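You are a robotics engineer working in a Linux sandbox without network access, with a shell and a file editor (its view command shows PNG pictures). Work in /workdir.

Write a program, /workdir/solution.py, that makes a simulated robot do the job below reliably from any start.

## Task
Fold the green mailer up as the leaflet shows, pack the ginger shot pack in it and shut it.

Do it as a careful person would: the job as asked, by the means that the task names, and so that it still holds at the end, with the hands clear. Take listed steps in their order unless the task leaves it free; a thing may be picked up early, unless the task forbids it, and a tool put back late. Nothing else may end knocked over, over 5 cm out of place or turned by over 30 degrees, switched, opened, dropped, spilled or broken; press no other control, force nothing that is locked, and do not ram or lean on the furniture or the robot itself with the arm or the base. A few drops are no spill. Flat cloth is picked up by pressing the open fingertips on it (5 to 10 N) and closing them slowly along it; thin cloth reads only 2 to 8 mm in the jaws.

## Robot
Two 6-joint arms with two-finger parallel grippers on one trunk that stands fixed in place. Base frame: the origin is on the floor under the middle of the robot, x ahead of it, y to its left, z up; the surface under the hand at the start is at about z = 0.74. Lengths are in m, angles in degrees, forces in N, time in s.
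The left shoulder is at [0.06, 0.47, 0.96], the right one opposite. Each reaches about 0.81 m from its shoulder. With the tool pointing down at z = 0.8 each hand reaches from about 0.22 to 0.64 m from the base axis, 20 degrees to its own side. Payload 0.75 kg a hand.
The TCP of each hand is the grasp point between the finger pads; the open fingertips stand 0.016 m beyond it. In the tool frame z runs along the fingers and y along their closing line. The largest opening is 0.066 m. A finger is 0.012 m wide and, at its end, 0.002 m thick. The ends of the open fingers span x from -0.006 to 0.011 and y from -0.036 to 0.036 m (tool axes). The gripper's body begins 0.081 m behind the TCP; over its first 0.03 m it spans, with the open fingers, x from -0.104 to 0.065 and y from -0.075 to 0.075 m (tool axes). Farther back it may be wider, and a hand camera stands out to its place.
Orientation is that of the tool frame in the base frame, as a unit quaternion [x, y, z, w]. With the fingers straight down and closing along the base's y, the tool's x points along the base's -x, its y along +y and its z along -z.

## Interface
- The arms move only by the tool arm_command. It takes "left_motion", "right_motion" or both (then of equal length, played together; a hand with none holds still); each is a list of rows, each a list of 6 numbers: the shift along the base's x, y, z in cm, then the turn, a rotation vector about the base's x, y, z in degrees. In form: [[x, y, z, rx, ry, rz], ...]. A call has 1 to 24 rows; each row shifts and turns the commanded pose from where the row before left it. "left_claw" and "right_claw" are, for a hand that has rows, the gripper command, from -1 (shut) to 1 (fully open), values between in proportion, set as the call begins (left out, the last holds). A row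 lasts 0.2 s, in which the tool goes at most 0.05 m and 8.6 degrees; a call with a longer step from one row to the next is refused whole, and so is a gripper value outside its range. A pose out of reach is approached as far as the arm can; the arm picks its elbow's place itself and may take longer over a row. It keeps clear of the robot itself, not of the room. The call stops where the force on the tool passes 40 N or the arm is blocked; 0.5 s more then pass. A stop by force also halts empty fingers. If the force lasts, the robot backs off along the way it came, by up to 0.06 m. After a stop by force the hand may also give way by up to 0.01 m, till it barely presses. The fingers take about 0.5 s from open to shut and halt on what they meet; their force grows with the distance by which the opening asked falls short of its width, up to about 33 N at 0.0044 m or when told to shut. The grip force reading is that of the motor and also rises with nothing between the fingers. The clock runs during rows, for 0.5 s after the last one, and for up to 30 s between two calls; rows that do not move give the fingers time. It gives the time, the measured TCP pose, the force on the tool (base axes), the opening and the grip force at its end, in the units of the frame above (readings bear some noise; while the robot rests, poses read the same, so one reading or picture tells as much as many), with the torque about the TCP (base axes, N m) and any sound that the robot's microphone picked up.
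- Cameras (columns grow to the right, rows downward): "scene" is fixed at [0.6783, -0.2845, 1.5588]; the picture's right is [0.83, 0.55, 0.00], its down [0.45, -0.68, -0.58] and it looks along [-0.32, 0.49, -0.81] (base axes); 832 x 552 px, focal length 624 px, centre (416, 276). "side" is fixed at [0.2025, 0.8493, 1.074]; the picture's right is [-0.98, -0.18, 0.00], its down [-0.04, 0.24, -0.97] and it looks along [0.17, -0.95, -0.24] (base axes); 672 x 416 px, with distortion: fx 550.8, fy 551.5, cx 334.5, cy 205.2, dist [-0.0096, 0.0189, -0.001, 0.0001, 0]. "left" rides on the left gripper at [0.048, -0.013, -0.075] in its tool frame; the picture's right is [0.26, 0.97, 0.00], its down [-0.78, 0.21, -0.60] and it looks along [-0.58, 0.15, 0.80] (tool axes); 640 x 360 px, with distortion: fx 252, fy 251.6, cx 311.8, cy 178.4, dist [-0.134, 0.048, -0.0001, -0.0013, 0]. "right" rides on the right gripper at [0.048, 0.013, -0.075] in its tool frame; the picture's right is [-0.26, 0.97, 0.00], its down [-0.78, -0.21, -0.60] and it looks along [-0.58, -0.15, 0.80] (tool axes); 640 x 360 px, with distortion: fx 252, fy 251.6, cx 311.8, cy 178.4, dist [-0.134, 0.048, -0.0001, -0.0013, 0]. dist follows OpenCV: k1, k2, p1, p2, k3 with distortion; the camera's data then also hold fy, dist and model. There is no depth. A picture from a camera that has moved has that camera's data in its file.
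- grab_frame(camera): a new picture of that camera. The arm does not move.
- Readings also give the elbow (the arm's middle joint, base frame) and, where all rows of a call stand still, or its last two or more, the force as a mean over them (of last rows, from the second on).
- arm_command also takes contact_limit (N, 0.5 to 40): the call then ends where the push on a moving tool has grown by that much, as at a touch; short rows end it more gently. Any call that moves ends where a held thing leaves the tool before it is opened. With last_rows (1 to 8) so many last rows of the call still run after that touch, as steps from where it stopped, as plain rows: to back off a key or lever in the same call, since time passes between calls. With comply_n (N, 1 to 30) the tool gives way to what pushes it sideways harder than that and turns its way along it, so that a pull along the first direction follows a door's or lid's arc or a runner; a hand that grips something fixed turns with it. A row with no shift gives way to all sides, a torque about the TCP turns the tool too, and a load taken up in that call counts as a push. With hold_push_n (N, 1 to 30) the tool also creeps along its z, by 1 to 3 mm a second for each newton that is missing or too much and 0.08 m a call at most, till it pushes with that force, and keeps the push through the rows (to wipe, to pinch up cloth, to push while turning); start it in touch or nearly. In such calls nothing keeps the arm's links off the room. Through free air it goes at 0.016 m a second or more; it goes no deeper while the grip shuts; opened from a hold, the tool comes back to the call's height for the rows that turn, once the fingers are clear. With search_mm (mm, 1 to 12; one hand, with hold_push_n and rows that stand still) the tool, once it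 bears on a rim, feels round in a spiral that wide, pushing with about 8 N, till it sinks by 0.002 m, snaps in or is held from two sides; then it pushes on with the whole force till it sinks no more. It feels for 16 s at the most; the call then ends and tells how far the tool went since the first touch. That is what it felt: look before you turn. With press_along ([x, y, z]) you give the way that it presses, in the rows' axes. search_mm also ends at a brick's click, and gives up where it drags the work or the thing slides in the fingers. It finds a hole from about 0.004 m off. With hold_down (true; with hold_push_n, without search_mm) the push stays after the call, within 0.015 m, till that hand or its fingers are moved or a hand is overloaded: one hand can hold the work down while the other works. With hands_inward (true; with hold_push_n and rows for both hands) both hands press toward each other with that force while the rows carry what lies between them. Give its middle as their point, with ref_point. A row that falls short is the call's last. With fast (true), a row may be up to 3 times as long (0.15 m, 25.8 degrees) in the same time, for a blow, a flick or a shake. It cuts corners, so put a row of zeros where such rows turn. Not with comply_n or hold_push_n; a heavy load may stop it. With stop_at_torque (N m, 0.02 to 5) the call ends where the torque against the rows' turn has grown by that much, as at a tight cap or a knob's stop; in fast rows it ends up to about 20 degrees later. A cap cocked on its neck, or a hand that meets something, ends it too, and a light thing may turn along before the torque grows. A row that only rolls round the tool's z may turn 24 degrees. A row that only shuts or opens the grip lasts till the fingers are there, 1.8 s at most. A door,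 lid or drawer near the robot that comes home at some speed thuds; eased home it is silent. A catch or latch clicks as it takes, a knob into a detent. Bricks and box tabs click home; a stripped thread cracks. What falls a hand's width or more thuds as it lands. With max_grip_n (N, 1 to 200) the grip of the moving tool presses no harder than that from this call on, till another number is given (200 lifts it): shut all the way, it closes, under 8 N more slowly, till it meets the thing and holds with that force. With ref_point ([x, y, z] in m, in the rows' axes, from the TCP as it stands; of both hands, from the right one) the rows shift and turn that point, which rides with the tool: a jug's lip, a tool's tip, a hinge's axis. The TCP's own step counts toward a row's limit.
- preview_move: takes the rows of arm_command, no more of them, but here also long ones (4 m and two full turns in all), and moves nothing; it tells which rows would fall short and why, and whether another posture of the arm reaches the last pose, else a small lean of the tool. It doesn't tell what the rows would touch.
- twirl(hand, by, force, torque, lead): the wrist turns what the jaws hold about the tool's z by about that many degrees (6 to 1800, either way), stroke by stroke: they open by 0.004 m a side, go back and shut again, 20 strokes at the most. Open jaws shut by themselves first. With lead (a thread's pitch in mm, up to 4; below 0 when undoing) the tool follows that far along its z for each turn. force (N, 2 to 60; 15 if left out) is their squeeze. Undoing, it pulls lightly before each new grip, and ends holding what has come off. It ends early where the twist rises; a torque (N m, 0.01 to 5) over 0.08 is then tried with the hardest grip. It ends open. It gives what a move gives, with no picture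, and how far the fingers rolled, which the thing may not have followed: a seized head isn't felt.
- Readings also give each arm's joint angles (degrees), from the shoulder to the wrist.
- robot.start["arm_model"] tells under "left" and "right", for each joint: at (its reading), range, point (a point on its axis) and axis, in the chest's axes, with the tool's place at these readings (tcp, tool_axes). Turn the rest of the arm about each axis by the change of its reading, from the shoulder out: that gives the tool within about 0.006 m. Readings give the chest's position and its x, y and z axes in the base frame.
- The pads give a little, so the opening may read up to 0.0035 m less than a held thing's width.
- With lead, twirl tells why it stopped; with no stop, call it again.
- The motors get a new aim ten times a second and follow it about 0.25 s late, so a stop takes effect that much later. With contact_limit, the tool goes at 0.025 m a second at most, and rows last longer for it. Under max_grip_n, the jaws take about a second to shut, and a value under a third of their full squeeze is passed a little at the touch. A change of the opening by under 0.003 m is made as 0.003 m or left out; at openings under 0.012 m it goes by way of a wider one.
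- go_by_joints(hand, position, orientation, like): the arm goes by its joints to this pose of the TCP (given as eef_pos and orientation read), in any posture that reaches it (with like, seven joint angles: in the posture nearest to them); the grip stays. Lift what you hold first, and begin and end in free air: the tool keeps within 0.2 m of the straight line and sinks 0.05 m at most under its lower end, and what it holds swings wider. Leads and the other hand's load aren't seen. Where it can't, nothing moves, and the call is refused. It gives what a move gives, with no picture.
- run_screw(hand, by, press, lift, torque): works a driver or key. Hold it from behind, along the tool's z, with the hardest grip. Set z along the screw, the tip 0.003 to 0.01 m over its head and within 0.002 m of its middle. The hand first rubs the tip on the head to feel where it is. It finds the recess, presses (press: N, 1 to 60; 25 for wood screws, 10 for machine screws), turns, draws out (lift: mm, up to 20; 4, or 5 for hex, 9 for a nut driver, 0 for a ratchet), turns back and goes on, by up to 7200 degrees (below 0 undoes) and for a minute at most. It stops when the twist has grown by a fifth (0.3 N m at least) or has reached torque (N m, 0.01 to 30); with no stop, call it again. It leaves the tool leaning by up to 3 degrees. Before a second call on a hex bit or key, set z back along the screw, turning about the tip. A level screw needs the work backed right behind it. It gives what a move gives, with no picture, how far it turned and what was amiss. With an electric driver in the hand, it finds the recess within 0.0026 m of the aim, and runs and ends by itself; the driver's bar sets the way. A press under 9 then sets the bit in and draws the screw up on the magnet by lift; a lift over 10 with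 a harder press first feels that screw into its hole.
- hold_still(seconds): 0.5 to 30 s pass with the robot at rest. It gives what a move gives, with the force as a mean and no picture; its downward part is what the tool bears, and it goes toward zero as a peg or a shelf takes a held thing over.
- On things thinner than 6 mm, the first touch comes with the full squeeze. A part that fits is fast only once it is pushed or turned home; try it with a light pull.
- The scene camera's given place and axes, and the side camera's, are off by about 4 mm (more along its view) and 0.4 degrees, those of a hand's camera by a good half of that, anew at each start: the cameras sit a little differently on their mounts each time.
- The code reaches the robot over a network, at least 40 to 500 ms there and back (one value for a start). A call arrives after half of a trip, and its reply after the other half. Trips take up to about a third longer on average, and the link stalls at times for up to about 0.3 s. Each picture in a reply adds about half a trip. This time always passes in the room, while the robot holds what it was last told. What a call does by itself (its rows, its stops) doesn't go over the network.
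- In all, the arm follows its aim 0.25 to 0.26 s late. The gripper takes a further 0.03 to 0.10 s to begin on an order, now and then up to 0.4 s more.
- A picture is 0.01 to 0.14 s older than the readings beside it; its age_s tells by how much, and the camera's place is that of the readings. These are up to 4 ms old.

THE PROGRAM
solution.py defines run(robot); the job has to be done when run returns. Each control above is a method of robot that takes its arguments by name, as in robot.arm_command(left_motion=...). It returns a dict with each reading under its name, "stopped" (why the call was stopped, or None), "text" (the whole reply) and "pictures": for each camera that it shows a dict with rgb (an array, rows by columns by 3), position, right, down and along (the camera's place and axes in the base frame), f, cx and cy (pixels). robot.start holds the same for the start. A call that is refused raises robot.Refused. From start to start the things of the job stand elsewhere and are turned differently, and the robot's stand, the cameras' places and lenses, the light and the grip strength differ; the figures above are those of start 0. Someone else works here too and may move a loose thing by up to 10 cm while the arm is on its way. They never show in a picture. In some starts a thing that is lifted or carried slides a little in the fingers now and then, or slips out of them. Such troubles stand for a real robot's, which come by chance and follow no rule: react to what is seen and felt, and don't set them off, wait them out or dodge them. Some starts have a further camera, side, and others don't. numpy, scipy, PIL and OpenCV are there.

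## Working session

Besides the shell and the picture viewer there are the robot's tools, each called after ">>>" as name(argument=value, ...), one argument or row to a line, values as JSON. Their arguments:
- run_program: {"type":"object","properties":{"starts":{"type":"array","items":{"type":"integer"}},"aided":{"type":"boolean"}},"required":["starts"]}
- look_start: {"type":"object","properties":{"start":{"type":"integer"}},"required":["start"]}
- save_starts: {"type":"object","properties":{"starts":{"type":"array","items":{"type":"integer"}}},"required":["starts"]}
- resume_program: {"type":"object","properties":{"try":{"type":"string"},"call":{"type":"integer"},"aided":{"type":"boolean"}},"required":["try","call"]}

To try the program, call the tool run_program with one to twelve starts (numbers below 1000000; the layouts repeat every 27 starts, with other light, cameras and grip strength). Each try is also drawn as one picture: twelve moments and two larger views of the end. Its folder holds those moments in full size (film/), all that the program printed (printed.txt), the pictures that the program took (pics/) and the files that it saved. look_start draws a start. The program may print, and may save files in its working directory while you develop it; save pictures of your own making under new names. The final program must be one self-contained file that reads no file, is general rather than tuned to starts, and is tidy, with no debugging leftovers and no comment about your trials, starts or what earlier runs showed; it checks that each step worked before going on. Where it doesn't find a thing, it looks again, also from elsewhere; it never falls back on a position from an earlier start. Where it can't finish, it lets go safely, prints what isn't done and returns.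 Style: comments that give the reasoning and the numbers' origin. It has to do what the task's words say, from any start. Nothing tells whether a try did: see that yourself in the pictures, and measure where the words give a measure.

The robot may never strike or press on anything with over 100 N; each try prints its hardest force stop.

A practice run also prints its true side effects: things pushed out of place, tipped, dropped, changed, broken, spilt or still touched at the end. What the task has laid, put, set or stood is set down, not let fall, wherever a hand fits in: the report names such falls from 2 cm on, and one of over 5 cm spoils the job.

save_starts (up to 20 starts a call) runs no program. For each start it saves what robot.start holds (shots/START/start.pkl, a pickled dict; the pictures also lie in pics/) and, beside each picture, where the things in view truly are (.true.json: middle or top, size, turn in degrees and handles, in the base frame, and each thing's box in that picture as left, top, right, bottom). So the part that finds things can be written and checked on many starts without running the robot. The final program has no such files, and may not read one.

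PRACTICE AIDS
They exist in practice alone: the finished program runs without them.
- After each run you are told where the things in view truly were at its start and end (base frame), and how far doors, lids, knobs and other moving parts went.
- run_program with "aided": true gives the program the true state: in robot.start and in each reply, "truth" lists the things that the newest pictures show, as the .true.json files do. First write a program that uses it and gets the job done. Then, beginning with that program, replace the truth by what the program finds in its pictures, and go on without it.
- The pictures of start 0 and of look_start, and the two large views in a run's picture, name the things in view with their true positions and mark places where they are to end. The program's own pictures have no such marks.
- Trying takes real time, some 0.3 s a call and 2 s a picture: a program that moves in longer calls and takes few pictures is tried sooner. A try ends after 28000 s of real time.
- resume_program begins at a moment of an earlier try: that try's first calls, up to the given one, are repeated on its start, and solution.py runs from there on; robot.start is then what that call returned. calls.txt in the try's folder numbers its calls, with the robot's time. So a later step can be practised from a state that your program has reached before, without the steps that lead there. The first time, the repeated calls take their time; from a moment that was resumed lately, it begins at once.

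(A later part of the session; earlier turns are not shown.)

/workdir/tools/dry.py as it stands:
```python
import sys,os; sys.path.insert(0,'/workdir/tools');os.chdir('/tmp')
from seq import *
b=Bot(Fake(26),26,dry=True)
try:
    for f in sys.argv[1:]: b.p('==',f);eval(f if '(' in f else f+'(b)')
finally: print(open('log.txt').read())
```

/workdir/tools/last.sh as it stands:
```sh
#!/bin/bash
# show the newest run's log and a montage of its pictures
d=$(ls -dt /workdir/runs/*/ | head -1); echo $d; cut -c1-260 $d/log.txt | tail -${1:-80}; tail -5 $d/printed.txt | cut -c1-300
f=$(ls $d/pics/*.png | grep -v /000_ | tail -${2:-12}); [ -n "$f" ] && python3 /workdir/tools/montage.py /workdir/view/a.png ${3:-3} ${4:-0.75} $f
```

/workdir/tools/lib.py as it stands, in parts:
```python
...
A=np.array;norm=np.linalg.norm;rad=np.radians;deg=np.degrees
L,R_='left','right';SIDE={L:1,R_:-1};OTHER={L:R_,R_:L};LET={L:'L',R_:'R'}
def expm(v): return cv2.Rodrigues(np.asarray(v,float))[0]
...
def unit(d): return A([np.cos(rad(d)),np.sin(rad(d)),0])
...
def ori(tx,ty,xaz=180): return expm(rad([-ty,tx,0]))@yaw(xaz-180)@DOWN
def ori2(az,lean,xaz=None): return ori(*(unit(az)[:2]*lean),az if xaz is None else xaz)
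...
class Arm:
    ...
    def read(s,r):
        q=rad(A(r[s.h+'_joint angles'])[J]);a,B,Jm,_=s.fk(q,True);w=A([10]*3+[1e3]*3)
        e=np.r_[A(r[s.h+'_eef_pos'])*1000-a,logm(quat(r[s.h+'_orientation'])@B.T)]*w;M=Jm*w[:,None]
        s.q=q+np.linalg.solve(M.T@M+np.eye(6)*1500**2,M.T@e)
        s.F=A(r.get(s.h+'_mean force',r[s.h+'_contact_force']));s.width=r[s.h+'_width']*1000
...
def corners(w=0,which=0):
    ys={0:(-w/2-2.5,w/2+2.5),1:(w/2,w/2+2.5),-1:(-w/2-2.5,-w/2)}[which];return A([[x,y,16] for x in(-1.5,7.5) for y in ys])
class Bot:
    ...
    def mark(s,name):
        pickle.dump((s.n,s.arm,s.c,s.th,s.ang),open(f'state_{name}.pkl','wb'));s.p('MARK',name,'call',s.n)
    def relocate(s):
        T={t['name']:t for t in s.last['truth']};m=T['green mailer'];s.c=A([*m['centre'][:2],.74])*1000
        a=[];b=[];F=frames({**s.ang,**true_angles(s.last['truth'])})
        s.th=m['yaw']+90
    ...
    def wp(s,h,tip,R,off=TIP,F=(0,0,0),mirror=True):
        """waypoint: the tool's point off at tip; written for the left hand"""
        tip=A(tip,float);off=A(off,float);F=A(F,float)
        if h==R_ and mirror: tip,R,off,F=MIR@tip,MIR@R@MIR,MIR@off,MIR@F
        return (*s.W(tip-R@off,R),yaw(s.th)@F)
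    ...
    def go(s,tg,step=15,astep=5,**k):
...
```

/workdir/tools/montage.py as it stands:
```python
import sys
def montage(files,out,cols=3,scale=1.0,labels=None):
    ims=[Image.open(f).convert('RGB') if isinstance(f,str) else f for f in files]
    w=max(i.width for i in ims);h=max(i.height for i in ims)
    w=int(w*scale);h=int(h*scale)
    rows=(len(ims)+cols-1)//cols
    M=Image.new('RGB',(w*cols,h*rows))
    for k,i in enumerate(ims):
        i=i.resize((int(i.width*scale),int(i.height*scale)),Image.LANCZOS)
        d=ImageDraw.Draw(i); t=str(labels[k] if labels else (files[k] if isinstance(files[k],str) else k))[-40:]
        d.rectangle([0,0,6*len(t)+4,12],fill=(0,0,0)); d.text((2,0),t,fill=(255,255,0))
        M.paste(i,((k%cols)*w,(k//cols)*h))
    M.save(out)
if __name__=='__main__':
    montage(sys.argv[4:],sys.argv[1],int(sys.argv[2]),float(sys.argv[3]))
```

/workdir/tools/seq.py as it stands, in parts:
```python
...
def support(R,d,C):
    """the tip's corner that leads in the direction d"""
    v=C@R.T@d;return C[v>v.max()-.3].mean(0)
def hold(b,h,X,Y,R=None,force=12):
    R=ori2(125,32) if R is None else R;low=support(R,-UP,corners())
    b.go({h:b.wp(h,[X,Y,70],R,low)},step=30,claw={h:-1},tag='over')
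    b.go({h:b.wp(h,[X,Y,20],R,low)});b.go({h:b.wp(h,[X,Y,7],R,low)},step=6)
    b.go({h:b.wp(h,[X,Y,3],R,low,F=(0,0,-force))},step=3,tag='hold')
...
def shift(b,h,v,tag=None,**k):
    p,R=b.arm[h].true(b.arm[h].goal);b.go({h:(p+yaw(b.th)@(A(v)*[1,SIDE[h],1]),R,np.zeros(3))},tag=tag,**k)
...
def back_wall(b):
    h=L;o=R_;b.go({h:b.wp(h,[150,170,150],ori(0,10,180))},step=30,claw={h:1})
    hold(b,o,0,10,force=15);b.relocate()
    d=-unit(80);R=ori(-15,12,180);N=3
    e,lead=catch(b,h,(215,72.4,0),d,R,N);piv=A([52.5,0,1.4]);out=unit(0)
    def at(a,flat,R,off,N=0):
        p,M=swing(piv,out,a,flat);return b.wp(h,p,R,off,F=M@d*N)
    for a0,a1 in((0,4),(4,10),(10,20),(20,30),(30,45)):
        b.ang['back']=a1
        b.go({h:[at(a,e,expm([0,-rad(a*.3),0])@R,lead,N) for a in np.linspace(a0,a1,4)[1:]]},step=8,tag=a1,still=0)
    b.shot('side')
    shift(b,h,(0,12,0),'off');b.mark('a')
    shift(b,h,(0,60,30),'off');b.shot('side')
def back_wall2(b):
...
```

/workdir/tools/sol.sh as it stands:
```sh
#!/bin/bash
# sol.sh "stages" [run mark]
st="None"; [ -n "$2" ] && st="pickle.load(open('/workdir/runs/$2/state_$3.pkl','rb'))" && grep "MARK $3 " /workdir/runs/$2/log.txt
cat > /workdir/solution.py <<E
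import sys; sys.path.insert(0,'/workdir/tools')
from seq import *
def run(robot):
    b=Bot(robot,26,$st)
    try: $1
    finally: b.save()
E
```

>>> run_program(
  starts=[26],
  aided=true,
)

```text
start 26: the program ran to its end; ended at 37 s after 20 calls; force stops 0; side effects: gift is still touched; picture: runs/017_start26/film.png
truly, at the start (base frame, m): green mailer middle [0.358, 0.054, 0.741], turned -93.0 degrees; ginger shot pack middle [0.537, -0.212, 0.758], turned 97.0 degrees; green mailer inside top [0.362, 0.054, 0.743], turned -93.0 degrees; kale wad middle [0.481, -0.35, 0.764], turned -85.0 degrees; pineapple cube middle [0.41, -0.375, 0.764], turned -111.0 degrees; green mailer right inner wall middle [0.35, -0.112, 0.741], turned to 0.0 degrees (shut 90.0, open 0.0); green mailer right wall top middle [0.351, -0.085, 0.741], turned to 0.0 degrees (shut 90.0, open 0.0); kale wad middle [0.477, -0.407, 0.764], turned -98.0 degrees; pineapple cube middle [0.405, -0.435, 0.764], turned -97.0 degrees; green mailer right back ear middle [0.428, -0.057, 0.741], turned to 0.0 degrees (shut 90.0, open 0.0); green mailer right outer wall middle [0.353, -0.058, 0.741], turned to 0.0 degrees (shut 90.0, open 0.0); green mailer front wall middle [0.282, 0.058, 0.741], turned to 0.0 degrees (shut 90.0, open 0.0); small chopping board middle [0.445, -0.435, 0.746], turned -90.0 degrees; green mailer left front ear middle [0.288, 0.165, 0.741], turned to -0.0 degrees (shut 90.0, open 0.0); green mailer right lid wing middle [0.506, -0.047, 0.741], turned to 0.0 degrees (shut 90.0, open 0.0); green mailer right front ear middle [0.278, -0.05, 0.741], turned to -0.0 degrees (shut 90.0, open 0.0)
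truly, at the end (base frame, m): green mailer middle [0.358, 0.054, 0.741], turned -93.0 degrees; ginger shot pack middle [0.537, -0.212, 0.758], turned 97.0 degrees; green mailer inside top [0.362, 0.054, 0.743], turned -93.0 degrees; green mailer front wall middle [0.282, 0.058, 0.742], turned to 0.0 degrees (shut 90.0, open 0.0); green mailer back wall middle [0.435, 0.051, 0.742], turned to 0.4 degrees (shut 90.0, open 0.0); green mailer right outer wall middle [0.353, -0.058, 0.742], turned to 0.0 degrees (shut 90.0, open 0.0); green mailer right front ear middle [0.278, -0.049, 0.742], turned to 0.0 degrees (shut 90.0, open 0.0); green mailer left outer wall middle [0.363, 0.167, 0.742], turned to 0.0 degrees (shut 90.0, open 0.0); green mailer right back ear middle [0.428, -0.057, 0.742], turned to -0.0 degrees (shut 90.0, open 0.0); green mailer right wall top middle [0.351, -0.085, 0.742], turned to -0.0 degrees (shut 90.0, open 0.0); green mailer left front ear middle [0.288, 0.165, 0.742], turned to 0.0 degrees (shut 90.0, open 0.0); green mailer left back ear middle [0.438, 0.158, 0.742], turned to -0.0 degrees (shut 90.0, open 0.0); green mailer left wall top middle [0.365, 0.194, 0.742], turned to -0.0 degrees (shut 90.0, open 0.0); green mailer lid middle [0.509, 0.047, 0.742], turned to -0.3 degrees (shut 90.0, open 0.0); green mailer right inner wall middle [0.35, -0.112, 0.742], turned to -0.0 degrees (shut 90.0, open 0.0); green mailer left lid wing middle [0.515, 0.141, 0.742], turned to 0.0 degrees (shut 90.0, open 0.0)
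truly, parts that move: green mailer right inner wall turns from 90 (shut) to 0 (open) degrees: 0 at the start, 0 to 0 on the way, -0 at the end; green mailer right wall top turns from 90 (shut) to 0 (open) degrees: 0 at the start, 0 to 0 on the way, -0 at the end; green mailer right back ear turns from 90 (shut) to 0 (open) degrees: 0 at the start, 0 to 0 on the way, -0 at the end; green mailer right outer wall turns from 90 (shut) to 0 (open) degrees: 0 at the start, 0 to 0 on the way, 0 at the end; green mailer front wall turns from 90 (shut) to 0 (open) degrees: 0 at the start, 0 to 0 on the way, 0 at the end; green mailer left front ear turns from 90 (shut) to 0 (open) degrees: -0 at the start, -0 to -0 on the way, 0 at the end; green mailer right lid wing turns from 90 (shut) to 0 (open) degrees: 0 at the start, 0 to 0 on the way, 0 at the end; green mailer right front ear turns from 90 (shut) to 0 (open) degrees: -0 at the start, -0 to -0 on the way, 0 at the end
```

```bash
cd /workdir; tools/last.sh 60 8 4 0.6
```

```text
/workdir/runs/017_start26/
2 over r(2,6,70) e(0.3,-0.5,-2.8) F(-2,-3,2) | 0,0,1 0 0 
5 hold r(2,6,6) e(-0.1,-0.7,0.9) F(-1,-2,17) | 0,0,1 0 0 
9 near l(220,46,11) e(0.0,0.0,0.4) F(-7,4,0) | 0,0,1 0 0 
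10 edge l(219,40,10) e(0.1,-0.4,1.1) F(1,3,3) | 0,0,1 0 0 
11 seat l(219,40,10) e(0.1,-0.4,1.2) F(-1,4,9) | 0,0,1 0 0 
  stall 0.3 z 1.4 free 7.7
12 4 l(217,40,18) e(-0.6,-0.0,-2.2) F(6,-2,-4) | 0,0,1 0 0 back=2
13 10 l(215,40,34) e(-0.5,0.0,-3.3) F(8,-4,-2) | 0,0,1 0 0 back=6 lid=4
14 20 l(205,34,63) e(-3.2,-6.0,-0.9) F(7,-6,-1) | 0,0,1 0 0 back=0 lid=-0
15 30 l(193,35,89) e(-2.9,-5.3,-0.8) F(5,-5,0) | 0,0,1 0 0 
16 45 l(168,35,125) e(-1.6,-4.5,0.4) F(5,-4,-1) | 0,0,1 0 0 
18 off l(170,52,125) e(0.5,0.2,1.2) F(4,-4,-1) | 0,0,1 0 0 
MARK a call 18
19 off l(170,111,155) e(0.3,-0.6,0.6) F(4,-3,-1) | 0,0,1 0 0 
```

```bash
cd /workdir; python3 - <<'EOF'
s=open('tools/seq.py').read()
s=s.replace("d=-unit(80);R=ori(-15,12,180);N=3","d=-unit(15);R=ori(*(unit(20)*8+unit(110)*8)[:2],110);N=4.5").replace("(215,72.4,0)","(189,93,0)")
s=s.replace("expm([0,-rad(a*.3),0])@R","expm([0,-rad(a*.7),0])@R").replace("ori(0,10,180))},step=30,claw={h:1})","ori(0,10,110))},step=30,claw={h:1})")
s=s.replace("shift(b,h,(0,12,0),'off');b.mark('a')\n    shift(b,h,(0,60,30),'off')","shift(b,h,(9,3,9),'off');b.mark('a')\n    shift(b,h,(0,70,10),'off')")
s=s.replace("hold(b,o,0,10,force=15)","hold(b,o,-10,-10,force=15)")
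open('tools/seq.py','w').write(s)
EOF
python3 tools/dry.py back_wall back_wall2| head -24|tail -19
```

```text
== back_wall
None l 15 table 209 hands 169 card 221 reach 541 wrist 76 [ 27.  36.  66.   5.  76. -48.]
over r 12 table 114 hands 104 card 112 reach 502 wrist 29 [ 63.  41.  79. -10.  29.  21.]
None r 4 table 64 hands 107 card 62 reach 501 wrist 23 [ 63.  46.  80. -12.  23.  24.]
None r 3 table 51 hands 124 card 49 reach 502 wrist 22 [ 63.  48.  79. -13.  22.  25.]
hold r 4 table 47 hands 129 card 45 reach 502 wrist 21 [ 63.  48.  79. -13.  21.  25.]
Traceback (most recent call last):
  File "/workdir/tools/dry.py", line 5, in <module>
    for f in sys.argv[1:]: b.p('==',f);eval(f if '(' in f else f+'(b)')
                                       ~~~~^^^^^^^^^^^^^^^^^^^^^^^^^^^^
  File "<string>", line 1, in <module>
  File "/workdir/tools/seq.py", line 42, in back_wall
    e,lead=catch(b,h,(189,93,0),d,R,N);piv=A([52.5,0,1.4]);out=unit(0)
           ~~~~~^^^^^^^^^^^^^^^^^^^^^^
  File "/workdir/tools/seq.py", line 29, in catch
    b.go({h:b.wp(h,e-d*22+UP*45,R,lead)},step=30,claw={h:1})
    ~~~~^^^^^^^^^^^^^^^^^^^^^^^^^^^^^^^^^^^^^^^^^^^^^^^^^^^^
  File "/workdir/tools/lib.py", line 113, in go
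    if (q<a.lim[:,0]+.04).any() or (q>a.lim[:,1]-.04).any() or norm(a.true(q)[0]-p)>1: raise Far(f'{h} {i} {deg(q)} {p}')
                                                                                       ^^^^^^^^^^^^^^^^^^^^^^^^^^^^^^^^^^
lib.Far: left 0 [ 32.6  67.8  25.7   6.7  88.3 -41.1] [545.5 128.  806.7]
```

```bash
cd /workdir; cat >> tools/seq.py <<'EOF'
def drag(b,c,th,Y=110,force=6):
    R=ori2(125,25);low=support(R,-UP,corners());both=lambda z,F=0:{h:b.wp(h,[-10,Y,z],R,low,F=(0,0,-F)) for h in SIDE}
    b.go(both(70),step=30,claw={L:-1,R_:-1},tag='over');b.go(both(20));b.go(both(7),step=6);b.go(both(3,force),step=3,tag='press')
    c0,t0=b.c.copy(),b.th;c=A([*c,740.]);n=int(max(norm(c-c0)/10,abs(th-t0)/3))+1;P={h:[] for h in SIDE}
    for t in np.arange(1,n+1)/n:
        b.c,b.th=c0+(c-c0)*t,t0+(th-t0)*t
        for h,w in both(3,force).items(): P[h].append(w)
    b.go(P,tag='dragged');b.go({h:[both(13)[h],both(70)[h]] for h in SIDE},tag='up')
    if not b.dry: b.relocate()
EOF
sed -i 's/hold(b,o,-10,-10,force=15);b.relocate()/hold(b,o,-10,10,force=15);b.relocate()/; s/^def relocate//' tools/seq.py
sed -i 's/^    def relocate(s):/    def relocate(s):\n        if s.dry and hasattr(s,"c"): return/' tools/lib.py
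python3 tools/dry.py "drag(b,(335,120),10)" back_wall back_wall2; tools/sol.sh "drag(b,(335,120),10);b.mark('d');back_wall(b);back_wall2(b)"
```

```text
== drag(b,(335,120),10)
over l r 13 table 120 hands 86 card 118 reach 531 wrist 22 [ 44.  17. 120.  14.  22. -30.] [ 55.  27. 103.  -1.  25.   8.]
None l r 4 table 70 hands 86 card 68 reach 419 wrist 14 [ 44.  25. 121.  26.  14. -42.] [ 55.  33. 104.  -2.  18.   9.]
None l r 3 table 57 hands 86 card 55 reach 417 wrist 12 [ 44.  27. 121.  31.  12. -48.] [ 55.  35. 104.  -3.  16.  10.]
press l r 2 table 53 hands 86 card 52 reach 418 wrist 12 [ 44.  28. 121.  33.  12. -50.] [ 55.  35. 104.  -3.  16.  10.]
Traceback (most recent call last):
  File "/workdir/tools/dry.py", line 5, in <module>
    for f in sys.argv[1:]: b.p('==',f);eval(f if '(' in f else f+'(b)')
                                       ~~~~^^^^^^^^^^^^^^^^^^^^^^^^^^^^
  File "<string>", line 1, in <module>
  File "/workdir/tools/seq.py", line 79, in drag
    b.go(P,tag='dragged');b.go({h:[both(13)[h],both(70)[h]] for h in SIDE},tag='up')
    ~~~~^^^^^^^^^^^^^^^^^
  File "/workdir/tools/lib.py", line 114, in go
    if (q<a.lim[:,0]+.04).any() or (q>a.lim[:,1]-.04).any() or norm(a.true(q)[0]-p)>1: raise Far(f'{h} {i} {deg(q)} {p}')
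                                                                                       ^^^^^^^^^^^^^^^^^^^^^^^^^^^^^^^^^^
lib.Far: left 6 [  45.3   20.   138.5  169.5    4.2 -173.7] [306.1 226.6 760.7]
```

```bash
cd /workdir; python3 - <<'EOF'
s=open('tools/seq.py').read()
s=s.replace("R=ori(*(unit(20)*8+unit(110)*8)[:2],110);N=4.5","R=ori(*(unit(20)*7+unit(110)*20)[:2],118);N=4.5")
open('tools/seq.py','w').write(s)
EOF
python3 - <<'EOF'
import sys; sys.path.insert(0,'/workdir/tools')
from lib import *
for x in(100,110,120):
    R=ori(*(unit(20)*7+unit(110)*20)[:2],x);C=corners(66,1 if R[:,1]@unit(20)>0 else -1)@R.T
    print(x,np.c_[C@-unit(20)-(C@-unit(20)).max(),C[:,2]-C[:,2].min()].round(1).tolist())
EOF
python3 tools/dry.py back_wall back_wall2| head -24|tail -19; tools/sol.sh "back_wall(b);back_wall2(b)"
```

```text
100 [[0.0, 3.4], [-2.5, 3.2], [-1.4, 0.1], [-3.8, 0.0]]
110 [[-0.2, 3.4], [-2.7, 3.1], [0.0, 0.3], [-2.5, 0.0]]
120 [[-1.7, 3.3], [-4.2, 2.8], [0.0, 0.4], [-2.4, 0.0]]
hold r 4 table 47 hands 143 card 45 reach 483 wrist 18 [ 62.  46.  85. -15.  18.  26.]
None l 5 table 100 hands 101 card 103 reach 569 wrist 67 [ 30.  56.  52.  16.  67. -42.]
None l 3 table 70 hands 102 card 73 reach 568 wrist 63 [ 30.  58.  53.  17.  63. -44.]
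None l 3 table 60 hands 100 card 63 reach 565 wrist 61 [ 31.  58.  55.  17.  61. -44.]
near l 3 table 57 hands 93 card 59 reach 559 wrist 59 [ 31.  57.  58.  18.  59. -44.]
edge l 5 table 55 hands 87 card 57 reach 554 wrist 58 [ 32.  56.  60.  18.  58. -45.]
seat l 2 table 55 hands 87 card 57 reach 551 wrist 58 [ 32.  56.  60.  18.  58. -45.]
  stall 0.0 z 0.0 free 7.8
4 l 4 table 56 hands 80 card 57 reach 549 wrist 54 [ 32.  53.  64.  17.  54. -45.]
10 l 3 table 68 hands 69 card 58 reach 537 wrist 48 [ 33.  49.  70.  16.  48. -46.]
20 l 3 table 83 hands 51 card 58 reach 518 wrist 39 [ 35.  42.  80.  14.  39. -46.]
30 l 3 table 98 hands 35 card 58 reach 492 wrist 29 [ 37.  37.  89.  11.  29. -44.]
45 l 6 table 107 hands 16 card 59 reach 466 wrist 15 [ 41.  29. 101.  -5.  15. -30.]
off l 2 table 121 hands 19 card 63 reach 436 wrist 16 [ 40.  29.  99.  -2.  17. -33.]
MARK a call 0
off l 5 table 128 hands 33 card 96 reach 428 wrist 16 [ 31.  22. 108.  18.  16. -60.]
== back_wall2
beside l 13 table 30 hands 87 card 58 reach 533 wrist 20 [  17.   57.   68.   46.   66. -113.]
under l 3 table 30 hands 139 card 34 reach 541 wrist 65 [  20.   58.   65.   47.   65. -109.]
```

```bash
cd /workdir; python3 - <<'EOF'
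s=open('tools/seq.py').read()
s=s.replace("hold(b,o,-10,10,force=15)","hold(b,o,-15,15,ori2(120,35,90),force=15)").replace("rad(a*.7)","rad(a*.55)")
open('tools/seq.py','w').write(s)
EOF
python3 tools/dry.py back_wall back_wall2| grep -v None
```

```text
== back_wall
over r 19 table 105 hands 147 card 103 reach 487 wrist 19 [ 61.  36.  91.  -5.  19. -18.]
hold r 4 table 38 hands 169 card 36 reach 467 wrist 11 [ 61.  44.  90. -11.  11. -12.]
near l 3 table 57 hands 105 card 59 reach 559 wrist 59 [ 31.  57.  58.  18.  59. -44.]
edge l 5 table 55 hands 99 card 57 reach 554 wrist 58 [ 32.  56.  60.  18.  58. -45.]
seat l 2 table 55 hands 99 card 57 reach 551 wrist 58 [ 32.  56.  60.  18.  58. -45.]
  stall 0.0 z 0.0 free 7.8
4 l 4 table 56 hands 96 card 57 reach 550 wrist 55 [ 32.  53.  64.  17.  55. -45.]
10 l 3 table 68 hands 90 card 58 reach 540 wrist 51 [ 33.  50.  69.  16.  51. -45.]
20 l 3 table 84 hands 82 card 58 reach 525 wrist 44 [ 34.  44.  77.  15.  44. -45.]
30 l 3 table 103 hands 76 card 59 reach 502 wrist 36 [ 36.  38.  84.  12.  36. -44.]
45 l 6 table 115 hands 59 card 60 reach 480 wrist 25 [ 39.  30.  96.   6.  25. -39.]
off l 2 table 132 hands 64 card 65 reach 455 wrist 26 [ 38.  30.  94.   6.  27. -40.]
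MARK a call 0
off l 5 table 139 hands 77 card 99 reach 447 wrist 26 [ 30.  23. 103.  17.  26. -57.]
== back_wall2
beside l 12 table 30 hands 115 card 58 reach 533 wrist 29 [  17.   57.   68.   46.   66. -113.]
under l 3 table 30 hands 174 card 34 reach 541 wrist 65 [  20.   58.   65.   47.   65. -109.]
45 l 8 table 38 hands 148 card 44 reach 539 wrist 65 [  21.   45.   76.   47.   65. -108.]
90 l 11 table 104 hands 115 card 38 reach 517 wrist 65 [  27.   38.   80.   37.   75. -112.]
125 l 11 table 139 hands 64 card 38 reach 487 wrist 48 [ 36.  22. 108.  35.  48. -94.]
unhold r 12 table 40 hands 58 card 27 reach 467 wrist 1 [ 58.  24. 120. -38.   1.  13.]
165 l 8 table 78 hands 119 card 55 reach 394 wrist 36 [  40.   25.  119.   48.   36. -107.]
174 l 4 table 61 hands 119 card 53 reach 356 wrist 34 [  40.   28.  120.   52.   34. -111.]
MARK b call 0
150 l 6 table 68 hands 119 card 51 reach 369 wrist 35 [  39.   22.  116.   42.   40. -101.]
125 l 6 table 112 hands 123 card 38 reach 402 wrist 41 [ 36.  22. 108.  35.  48. -94.]
100 l 6 table 143 hands 138 card 27 reach 444 wrist 49 [ 33.  26.  97.  31.  55. -91.]
75 l 6 table 152 hands 159 card 28 reach 486 wrist 56 [ 30.  34.  85.  30.  60. -90.]
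MARK c call 0
```

```bash
cd /workdir; ls; ls tools runs; cat solution.py; cat tools/lib.py
```

```text
calib.pkl
pics
runs
shots
solution.py
start0
tools
view
runs:
003_start0
004_start26
005_start16
005_start26
006_start26
007_start26
008_start26
009_start26
010_start26
011_start26
012_start26
013_start26
014_start26
015_start26
016_start26
017_start26

tools:
__pycache__
cal_an.py
cal_an2.py
common.py
dev.py
drive.py
dry.py
flatfit.py
fr_an.py
k_an.py
kin.py
last.sh
layouts.py
lib.py
model.py
montage.py
seq.py
shape.py
sol.sh
import sys; sys.path.insert(0,'/workdir/tools')
from seq import *
def run(robot):
    b=Bot(robot,26,None)
    try: back_wall(b);back_wall2(b)
    finally: b.save()
import numpy as np, pickle, cv2
from model import true_angles, frames, polys, PANELS
from common import flat_pose
np.set_printoptions(precision=1,suppress=True,linewidth=200)
A=np.array;norm=np.linalg.norm;rad=np.radians;deg=np.degrees
L,R_='left','right';SIDE={L:1,R_:-1};OTHER={L:R_,R_:L};LET={L:'L',R_:'R'}
def expm(v): return cv2.Rodrigues(np.asarray(v,float))[0]
def logm(R):
    v=A([R[2,1]-R[1,2],R[0,2]-R[2,0],R[1,0]-R[0,1]])/2;s=norm(v);c=(np.trace(R)-1)/2
    return v*np.arctan2(s,c)/max(s,1e-12) if c>-.99 else cv2.Rodrigues(R)[0][:,0]
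def quat(q): q=A(q,float);return expm(q[:3]/max(norm(q[:3]),1e-12)*2*np.arctan2(norm(q[:3]),q[3]))
def yaw(d): return expm([0,0,rad(d)])
def unit(d): return A([np.cos(rad(d)),np.sin(rad(d)),0])
DOWN=np.diag([-1.,1,-1]);PIV=A([350,0,800.]);J=[0,1,3,4,5,6];UP=A([0,0,1.]);MIR=np.diag([1.,-1,1])
def ori(tx,ty,xaz=180): return expm(rad([-ty,tx,0]))@yaw(xaz-180)@DOWN
def ori2(az,lean,xaz=None): return ori(*(unit(az)[:2]*lean),az if xaz is None else xaz)
CAL={26:{'left':([-0.94,0.12,-0.39,4.33,-1.57,-1.13],[-0.47,-2.43,-0.99],[-0.24,0.19,0.01],[-4.65,4.71,2.39],[-0.52,-0.32,0.32]),
'right':([0.72,0.03,-0.38,-2.08,0.13,-1.09],[0.36,0.12,0.29],[-0.28,-0.04,-0.01],[-1.79,-0.46,-2.],[-0.42,-0.23,-0.05])}}
STIFF=A([160,290,290,90,140,40.])*1000
class Far(Exception): pass
class Arm:
    def __init__(s,start,h,cal):
        m=start['arm_model'][h];c=A(start['chest position']);X=A(start['chest axes']).T;s.h=h
        s.q0=rad(A(m['at'])[J]);s.pt=(A(m['point'])[J]@X.T+c)*1000;s.ax=A(m['axis'])[J]@X.T;s.ax/=norm(s.ax,axis=1)[:,None]
        s.p0=(X@m['tcp']+c)*1000;u,_,v=np.linalg.svd(X@A(m['tool_axes']).T);s.R0=u@v;s.lim=rad(A(m['range'])[J])
        s.dq=rad(cal[0]);s.bt=A(cal[3],float);s.B=expm(rad(cal[4]));s.read(start)
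        s.x=np.r_[np.zeros(6),rad([0,.2,.1,.9,.6,.6]),rad([.12,1.15,.36,.12,.2,.2]),np.zeros(6)]
        s.P=np.diag(np.r_[np.zeros(6),rad([.001,.05,.15,.5,.5,.5]),rad([.03,.15,.1,.05,.08,.08]),rad([.05]*6)]**2)
        s.side=np.zeros(6);s.rebase()
    def fk(s,q,full=False):
        R=np.eye(3);t=np.zeros(3);P=[];X=[]
        for i in range(6):
            if full: P.append(R@s.pt[i]+t);X.append(R@s.ax[i])
            Ri=expm(s.ax[i]*(q[i]-s.q0[i]));t=R@(s.pt[i]-Ri@s.pt[i])+t;R=R@Ri
        p=R@s.p0+t;R=R@s.R0
        if not full: return p,R
        P=A(P);X=A(X);return p,R,np.vstack([np.cross(X,p-P).T,X.T]),P
    def ik(s,p,R,q):
        w=A([1,1,1,300,300,300.])
        for _ in range(30):
            a,B,Jm,_=s.fk(q,True);e=np.r_[p-a,logm(R@B.T)]*w
            if np.abs(e).max()<.01: break
            M=Jm*w[:,None];d=np.linalg.solve(M.T@M+10*np.eye(6),M.T@e);q=q+d*min(1,.4/np.abs(d).max())
        return q
    def rebase(s):
        s.cmd=s.fk(s.q);s.goal=s.q.copy();s.side[:]=0;s.force=np.zeros(3)
        p,R,T,_=s.fk(s.q,True);T[3:]=R.T@T[3:]
        s.x[:6]=-T@(s.x[6:12]*s.grav(s.q)+s.x[18:])
        s.P[:6]=0;s.P[:,:6]=0;s.P[:6,:6]=T@np.diag(s.x[12:18]**2)@T.T+np.diag([3**2]*3+[.01**2]*3)
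    def read(s,r):
        q=rad(A(r[s.h+'_joint angles'])[J]);a,B,Jm,_=s.fk(q,True);w=A([10]*3+[1e3]*3)
        e=np.r_[A(r[s.h+'_eef_pos'])*1000-a,logm(quat(r[s.h+'_orientation'])@B.T)]*w;M=Jm*w[:,None]
        s.q=q+np.linalg.solve(M.T@M+np.eye(6)*1500**2,M.T@e)
        s.F=A(r.get(s.h+'_mean force',r[s.h+'_contact_force']));s.width=r[s.h+'_width']*1000
    def grav(s,q):
        p,R,Jm,P=s.fk(q,True);ax=Jm[3:].T
        m=A([0,.8,.35,.4,.15,.65]);X=A([P[0],*(P[1:5]+P[2:])/2,p+R@[-10,0,-110]])
        M=np.cumsum((m[:,None]*X)[::-1],0)[::-1]-np.cumsum(m[::-1])[::-1,None]*P
        return -.0098*(M[:,1]*ax[:,0]-M[:,0]*ax[:,1])
    def true(s,q=None):
        p,R=s.fk((s.q if q is None else q)+s.dq);return s.B@(p-PIV)+PIV+s.bt,s.B@R
    def solve(s,p,R,q): return s.ik(s.B.T@(p-s.bt-PIV)+PIV,s.B.T@R,q+s.dq)-s.dq
    def aim(s,q,side):
        push=s.fk(q,True)[2][:3].T@s.force/STIFF
        p,R=s.fk(q-s.x[6:12]*s.grav(q)-s.x[18:]+side*s.x[12:18]+push)
        return p-s.x[:3],R@expm(-s.x[3:6])
    def learn(s,moved):
        p,R,Jm,_=s.fk(s.goal,True);T=np.eye(6);T[3:,3:]=R
        H=np.hstack([np.linalg.solve(Jm,T),np.diag(s.grav(s.goal)),-np.diag(s.side),np.eye(6)])
        s.P[18:,18:]+=np.eye(6)*(rad(.03)**2+min(moved,.6)*rad(.25)**2)
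        N=np.diag((rad(.05)+s.x[12:18]*(.06+(1-np.abs(s.side))*2))**2)
        K=s.P@H.T@np.linalg.inv(H@s.P@H.T+N);s.x=s.x+K@(s.q-s.goal);s.P=s.P-K@H@s.P
def boxpts(lo,hi,n=12):
    g=np.meshgrid(*[np.linspace(a,b,max(2,int((b-a)/n)+1)) for a,b in zip(lo,hi)]);return np.stack(g,-1).reshape(-1,3)
BODY=np.vstack([boxpts([-40,-77,-100],[30,77,-68]),boxpts([30,-25,-92],[63,25,-72]),boxpts([-115,-25,-140],[-40,25,-95]),boxpts([-35,-35,-230],[35,35,-100],20),boxpts([-31,-30,-68],[31,30,-50])])
TIP=A([3,0,16.])
def corners(w=0,which=0):
    ys={0:(-w/2-2.5,w/2+2.5),1:(w/2,w/2+2.5),-1:(-w/2-2.5,-w/2)}[which];return A([[x,y,16] for x in(-1.5,7.5) for y in ys])
class Bot:
    def __init__(s,robot,st,state=None,dry=False):
        s.r=robot;s.last=robot.start;s.log=open('log.txt','w');s.rec=[];s.n=0;s.dry=dry;s.ang={}
        if state: s.n,s.arm,s.c,s.th,s.ang=state
        else:
            s.arm={h:Arm(robot.start,h,CAL[st][h]) for h in(L,R_)};s.relocate()
    def p(s,*a): print(*a,file=s.log,flush=True)
    def mark(s,name):
        pickle.dump((s.n,s.arm,s.c,s.th,s.ang),open(f'state_{name}.pkl','wb'));s.p('MARK',name,'call',s.n)
    def relocate(s):
        if s.dry and hasattr(s,"c"): return
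        T={t['name']:t for t in s.last['truth']};m=T['green mailer'];s.c=A([*m['centre'][:2],.74])*1000
        a=[];b=[];F=frames({**s.ang,**true_angles(s.last['truth'])})
        s.th=m['yaw']+90
    def W(s,p,R): B=yaw(s.th);return s.c+B@p,B@R
    def Bx(s,p,R): B=yaw(s.th);return B.T@(p-s.c),B.T@R
    def wp(s,h,tip,R,off=TIP,F=(0,0,0),mirror=True):
        """waypoint: the tool's point off at tip; written for the left hand"""
        tip=A(tip,float);off=A(off,float);F=A(F,float)
        if h==R_ and mirror: tip,R,off,F=MIR@tip,MIR@R@MIR,MIR@off,MIR@F
        return (*s.W(tip-R@off,R),yaw(s.th)@F)
    def where(s,h,off=TIP,goal=False):
        p,R=s.Bx(*s.arm[h].true(s.arm[h].goal if goal else None))
        if h==R_: p,R=MIR@p,MIR@R@MIR
        return p+R@off
    def go(s,tg,step=15,astep=5,**k):
        tg={h:(v if isinstance(v,list) else [v]) for h,v in tg.items()}
        cur={h:(*s.arm[h].true(s.arm[h].goal),s.arm[h].force) for h in tg};Q={h:[] for h in tg}
        for i in range(len(next(iter(tg.values())))):
            d={h:(tg[h][i][0]-cur[h][0],logm(tg[h][i][1]@cur[h][1].T),tg[h][i][2]-cur[h][2]) for h in tg}
            n=max(1,*[int(np.ceil(max(norm(a)/step,deg(norm(b))/astep,norm(f)/4))) for a,b,f in d.values()])
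            for h in tg:
                a=s.arm[h]
                for t in np.arange(1,n+1)/n:
                    p=cur[h][0]+d[h][0]*t;q=a.solve(p,expm(d[h][1]*t)@cur[h][1],Q[h][-1][0] if Q[h] else a.goal)
                    if (q<a.lim[:,0]+.04).any() or (q>a.lim[:,1]-.04).any() or norm(a.true(q)[0]-p)>1: raise Far(f'{h} {i} {deg(q)} {p}')
                    Q[h].append((q,cur[h][2]+d[h][2]*t))
                cur[h]=tg[h][i]
        return s.play(Q,**k)
    def goq(s,tg,**k):
        q1={h:s.arm[h].solve(*tg[h][:2],s.arm[h].solve(tg[h][0],DOWN,s.arm[h].q0)) for h in tg}
        n=int(max(deg(np.abs(q1[h]-s.arm[h].goal))@[1,1.5,1,.7,.7,.7] for h in tg)/7)+1
        return s.play({h:[(q,np.zeros(3)) for q in np.linspace(s.arm[h].goal,q1[h],n+1)[1:]] for h in tg},**k)
    def clearance(s,Q):
        from scipy.spatial import cKDTree
        N=len(next(iter(Q.values())));out=dict(table=999,hands=999,card=999,reach=0,wrist=999)
        pts=[]
        for k,P in polys(s.ang).items():
            e=np.vstack([np.linspace(a,b,int(norm(a-b)/6)+2) for a,b in zip(P,np.roll(P,-1,0))]);pts+=[P.mean(0)+(e-P.mean(0))*t for t in(1,.75,.5,.25)]
        card=cKDTree(np.vstack(pts)@yaw(s.th).T+s.c)
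        for i in [*range(0,N,2),N-1]:
            P={}
            for h,a in s.arm.items():
                q=Q[h][i][0] if h in Q else a.goal;p,R=a.true(q);P[h]=BODY@R.T+p
                if h in Q:
                    X=a.fk(q,True)[3];out['reach']=max(out['reach'],norm(X[4]-X[1]));out['table']=min(out['table'],P[h][:,2].min()-740);out['wrist']=min(out['wrist'],abs(deg(q[4])))
                    if i==N-1: out['card']=min(out['card'],card.query(P[h])[0].min())
            out['hands']=min(out['hands'],cKDTree(P[L]).query(P[R_])[0].min())
        return ' '.join(f'{k} {v:.0f}' for k,v in out.items())
    def play(s,Q,still=1,free=True,claw={},tag=None,**k):
        N=len(next(iter(Q.values())));q0={h:s.arm[h].goal for h in Q};size=int(np.ceil((N+still)/np.ceil((N+still)/24)))
        if s.dry:
            s.p(tag,*[h[0] for h in Q],N,s.clearance(Q),*[deg(Q[h][-1][0]).round() for h in Q])
            for h in Q: a=s.arm[h];a.goal,a.force=Q[h][-1];a.q=a.goal
            return s.last
        Q={h:Q[h]+[Q[h][-1]]*still for h in Q}
        for i in range(0,N+still,size):
            args={}
            for h in Q:
                a=s.arm[h];rows=[]
                for q,a.force in Q[h][i:i+size]:
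                    a.side=np.clip(a.side+(q-a.goal)/rad(.12),-1,1);a.goal=q
                    p,R=a.aim(q,a.side);rows.append([*((p-a.cmd[0])/10),*deg(logm(R@a.cmd[1].T))]);a.cmd=(p,R)
                args[h+'_motion']=A(rows).round(5).tolist()
                if h in claw: args[h+'_claw']=claw[h]
            s.last=r=s.r.arm_command(**args,**k);s.n+=1
            for a in s.arm.values(): a.read(r)
            s.rec.append(dict(kind='move',n=s.n,args=args,goal={h:a.goal for h,a in s.arm.items()},read={a:b for a,b in r.items() if a!='pictures'}))
            for key,v in r.items():
                if any(w in key for w in('sound','reach','heard','clear','held')): s.p('  NOTE',s.n,key,v)
            if r['stopped']:
                s.p('STOP',s.n,r['stopped'])
                for h in Q: s.arm[h].rebase()
                return r
        for h in Q:
            if still and (free is True or free==h) and not s.arm[h].force.any(): s.arm[h].learn(np.abs(s.arm[h].goal-q0[h]).max())
        if tag is not None and not getattr(s,'quiet',0): s.show(list(Q),tag)
        return r
    def shot(s,*cams):
        for cam in cams:
            if s.dry: return
            r=s.r.grab_frame(camera=cam);s.n+=1;p=r['pictures'][cam];s.last['truth']=r.get('truth')
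            s.rec.append(dict(kind='pic',n=s.n,cam=cam,pic=p,truth=r.get('truth'),read={a:b for a,b in s.last.items() if a not in('pictures','truth')}))
        return p
    def wait(s,t):
        if not s.dry: s.last=s.r.hold_still(seconds=t);s.n+=1
    def show(s,hs,tag=''):
        T={t['name']:t for t in s.last['truth']};m=T.get('green mailer');f=lambda v:','.join(f'{x:.1f}' for x in v);g=lambda v:','.join(f'{x:.0f}' for x in v)
        an=true_angles(s.last['truth']);s.seen=getattr(s,'seen',{});ch={k:v for k,v in an.items() if abs(v-s.seen.get(k,0))>1.5};s.seen.update(ch)
        s.p(s.n,tag,*[f'{h[0]}({g(s.where(h))}) e({f(s.where(h)-s.where(h,goal=True))}) F({g(s.arm[h].F)})' for h in hs],'|',m and f"{g(yaw(s.th).T@(A(m['centre'])*1000-s.c))} {m['yaw']+90-s.th:.0f} {m['tilt']}",' '.join(f'{k}={v:.0f}' for k,v in ch.items()))
    def save(s): pickle.dump(s.rec,open('rec.pkl','wb'))
class Fake:
    def __init__(s,st):
        import common
        s.start=common.start(st);s.start['truth']=list(common.truth(st).values())
```

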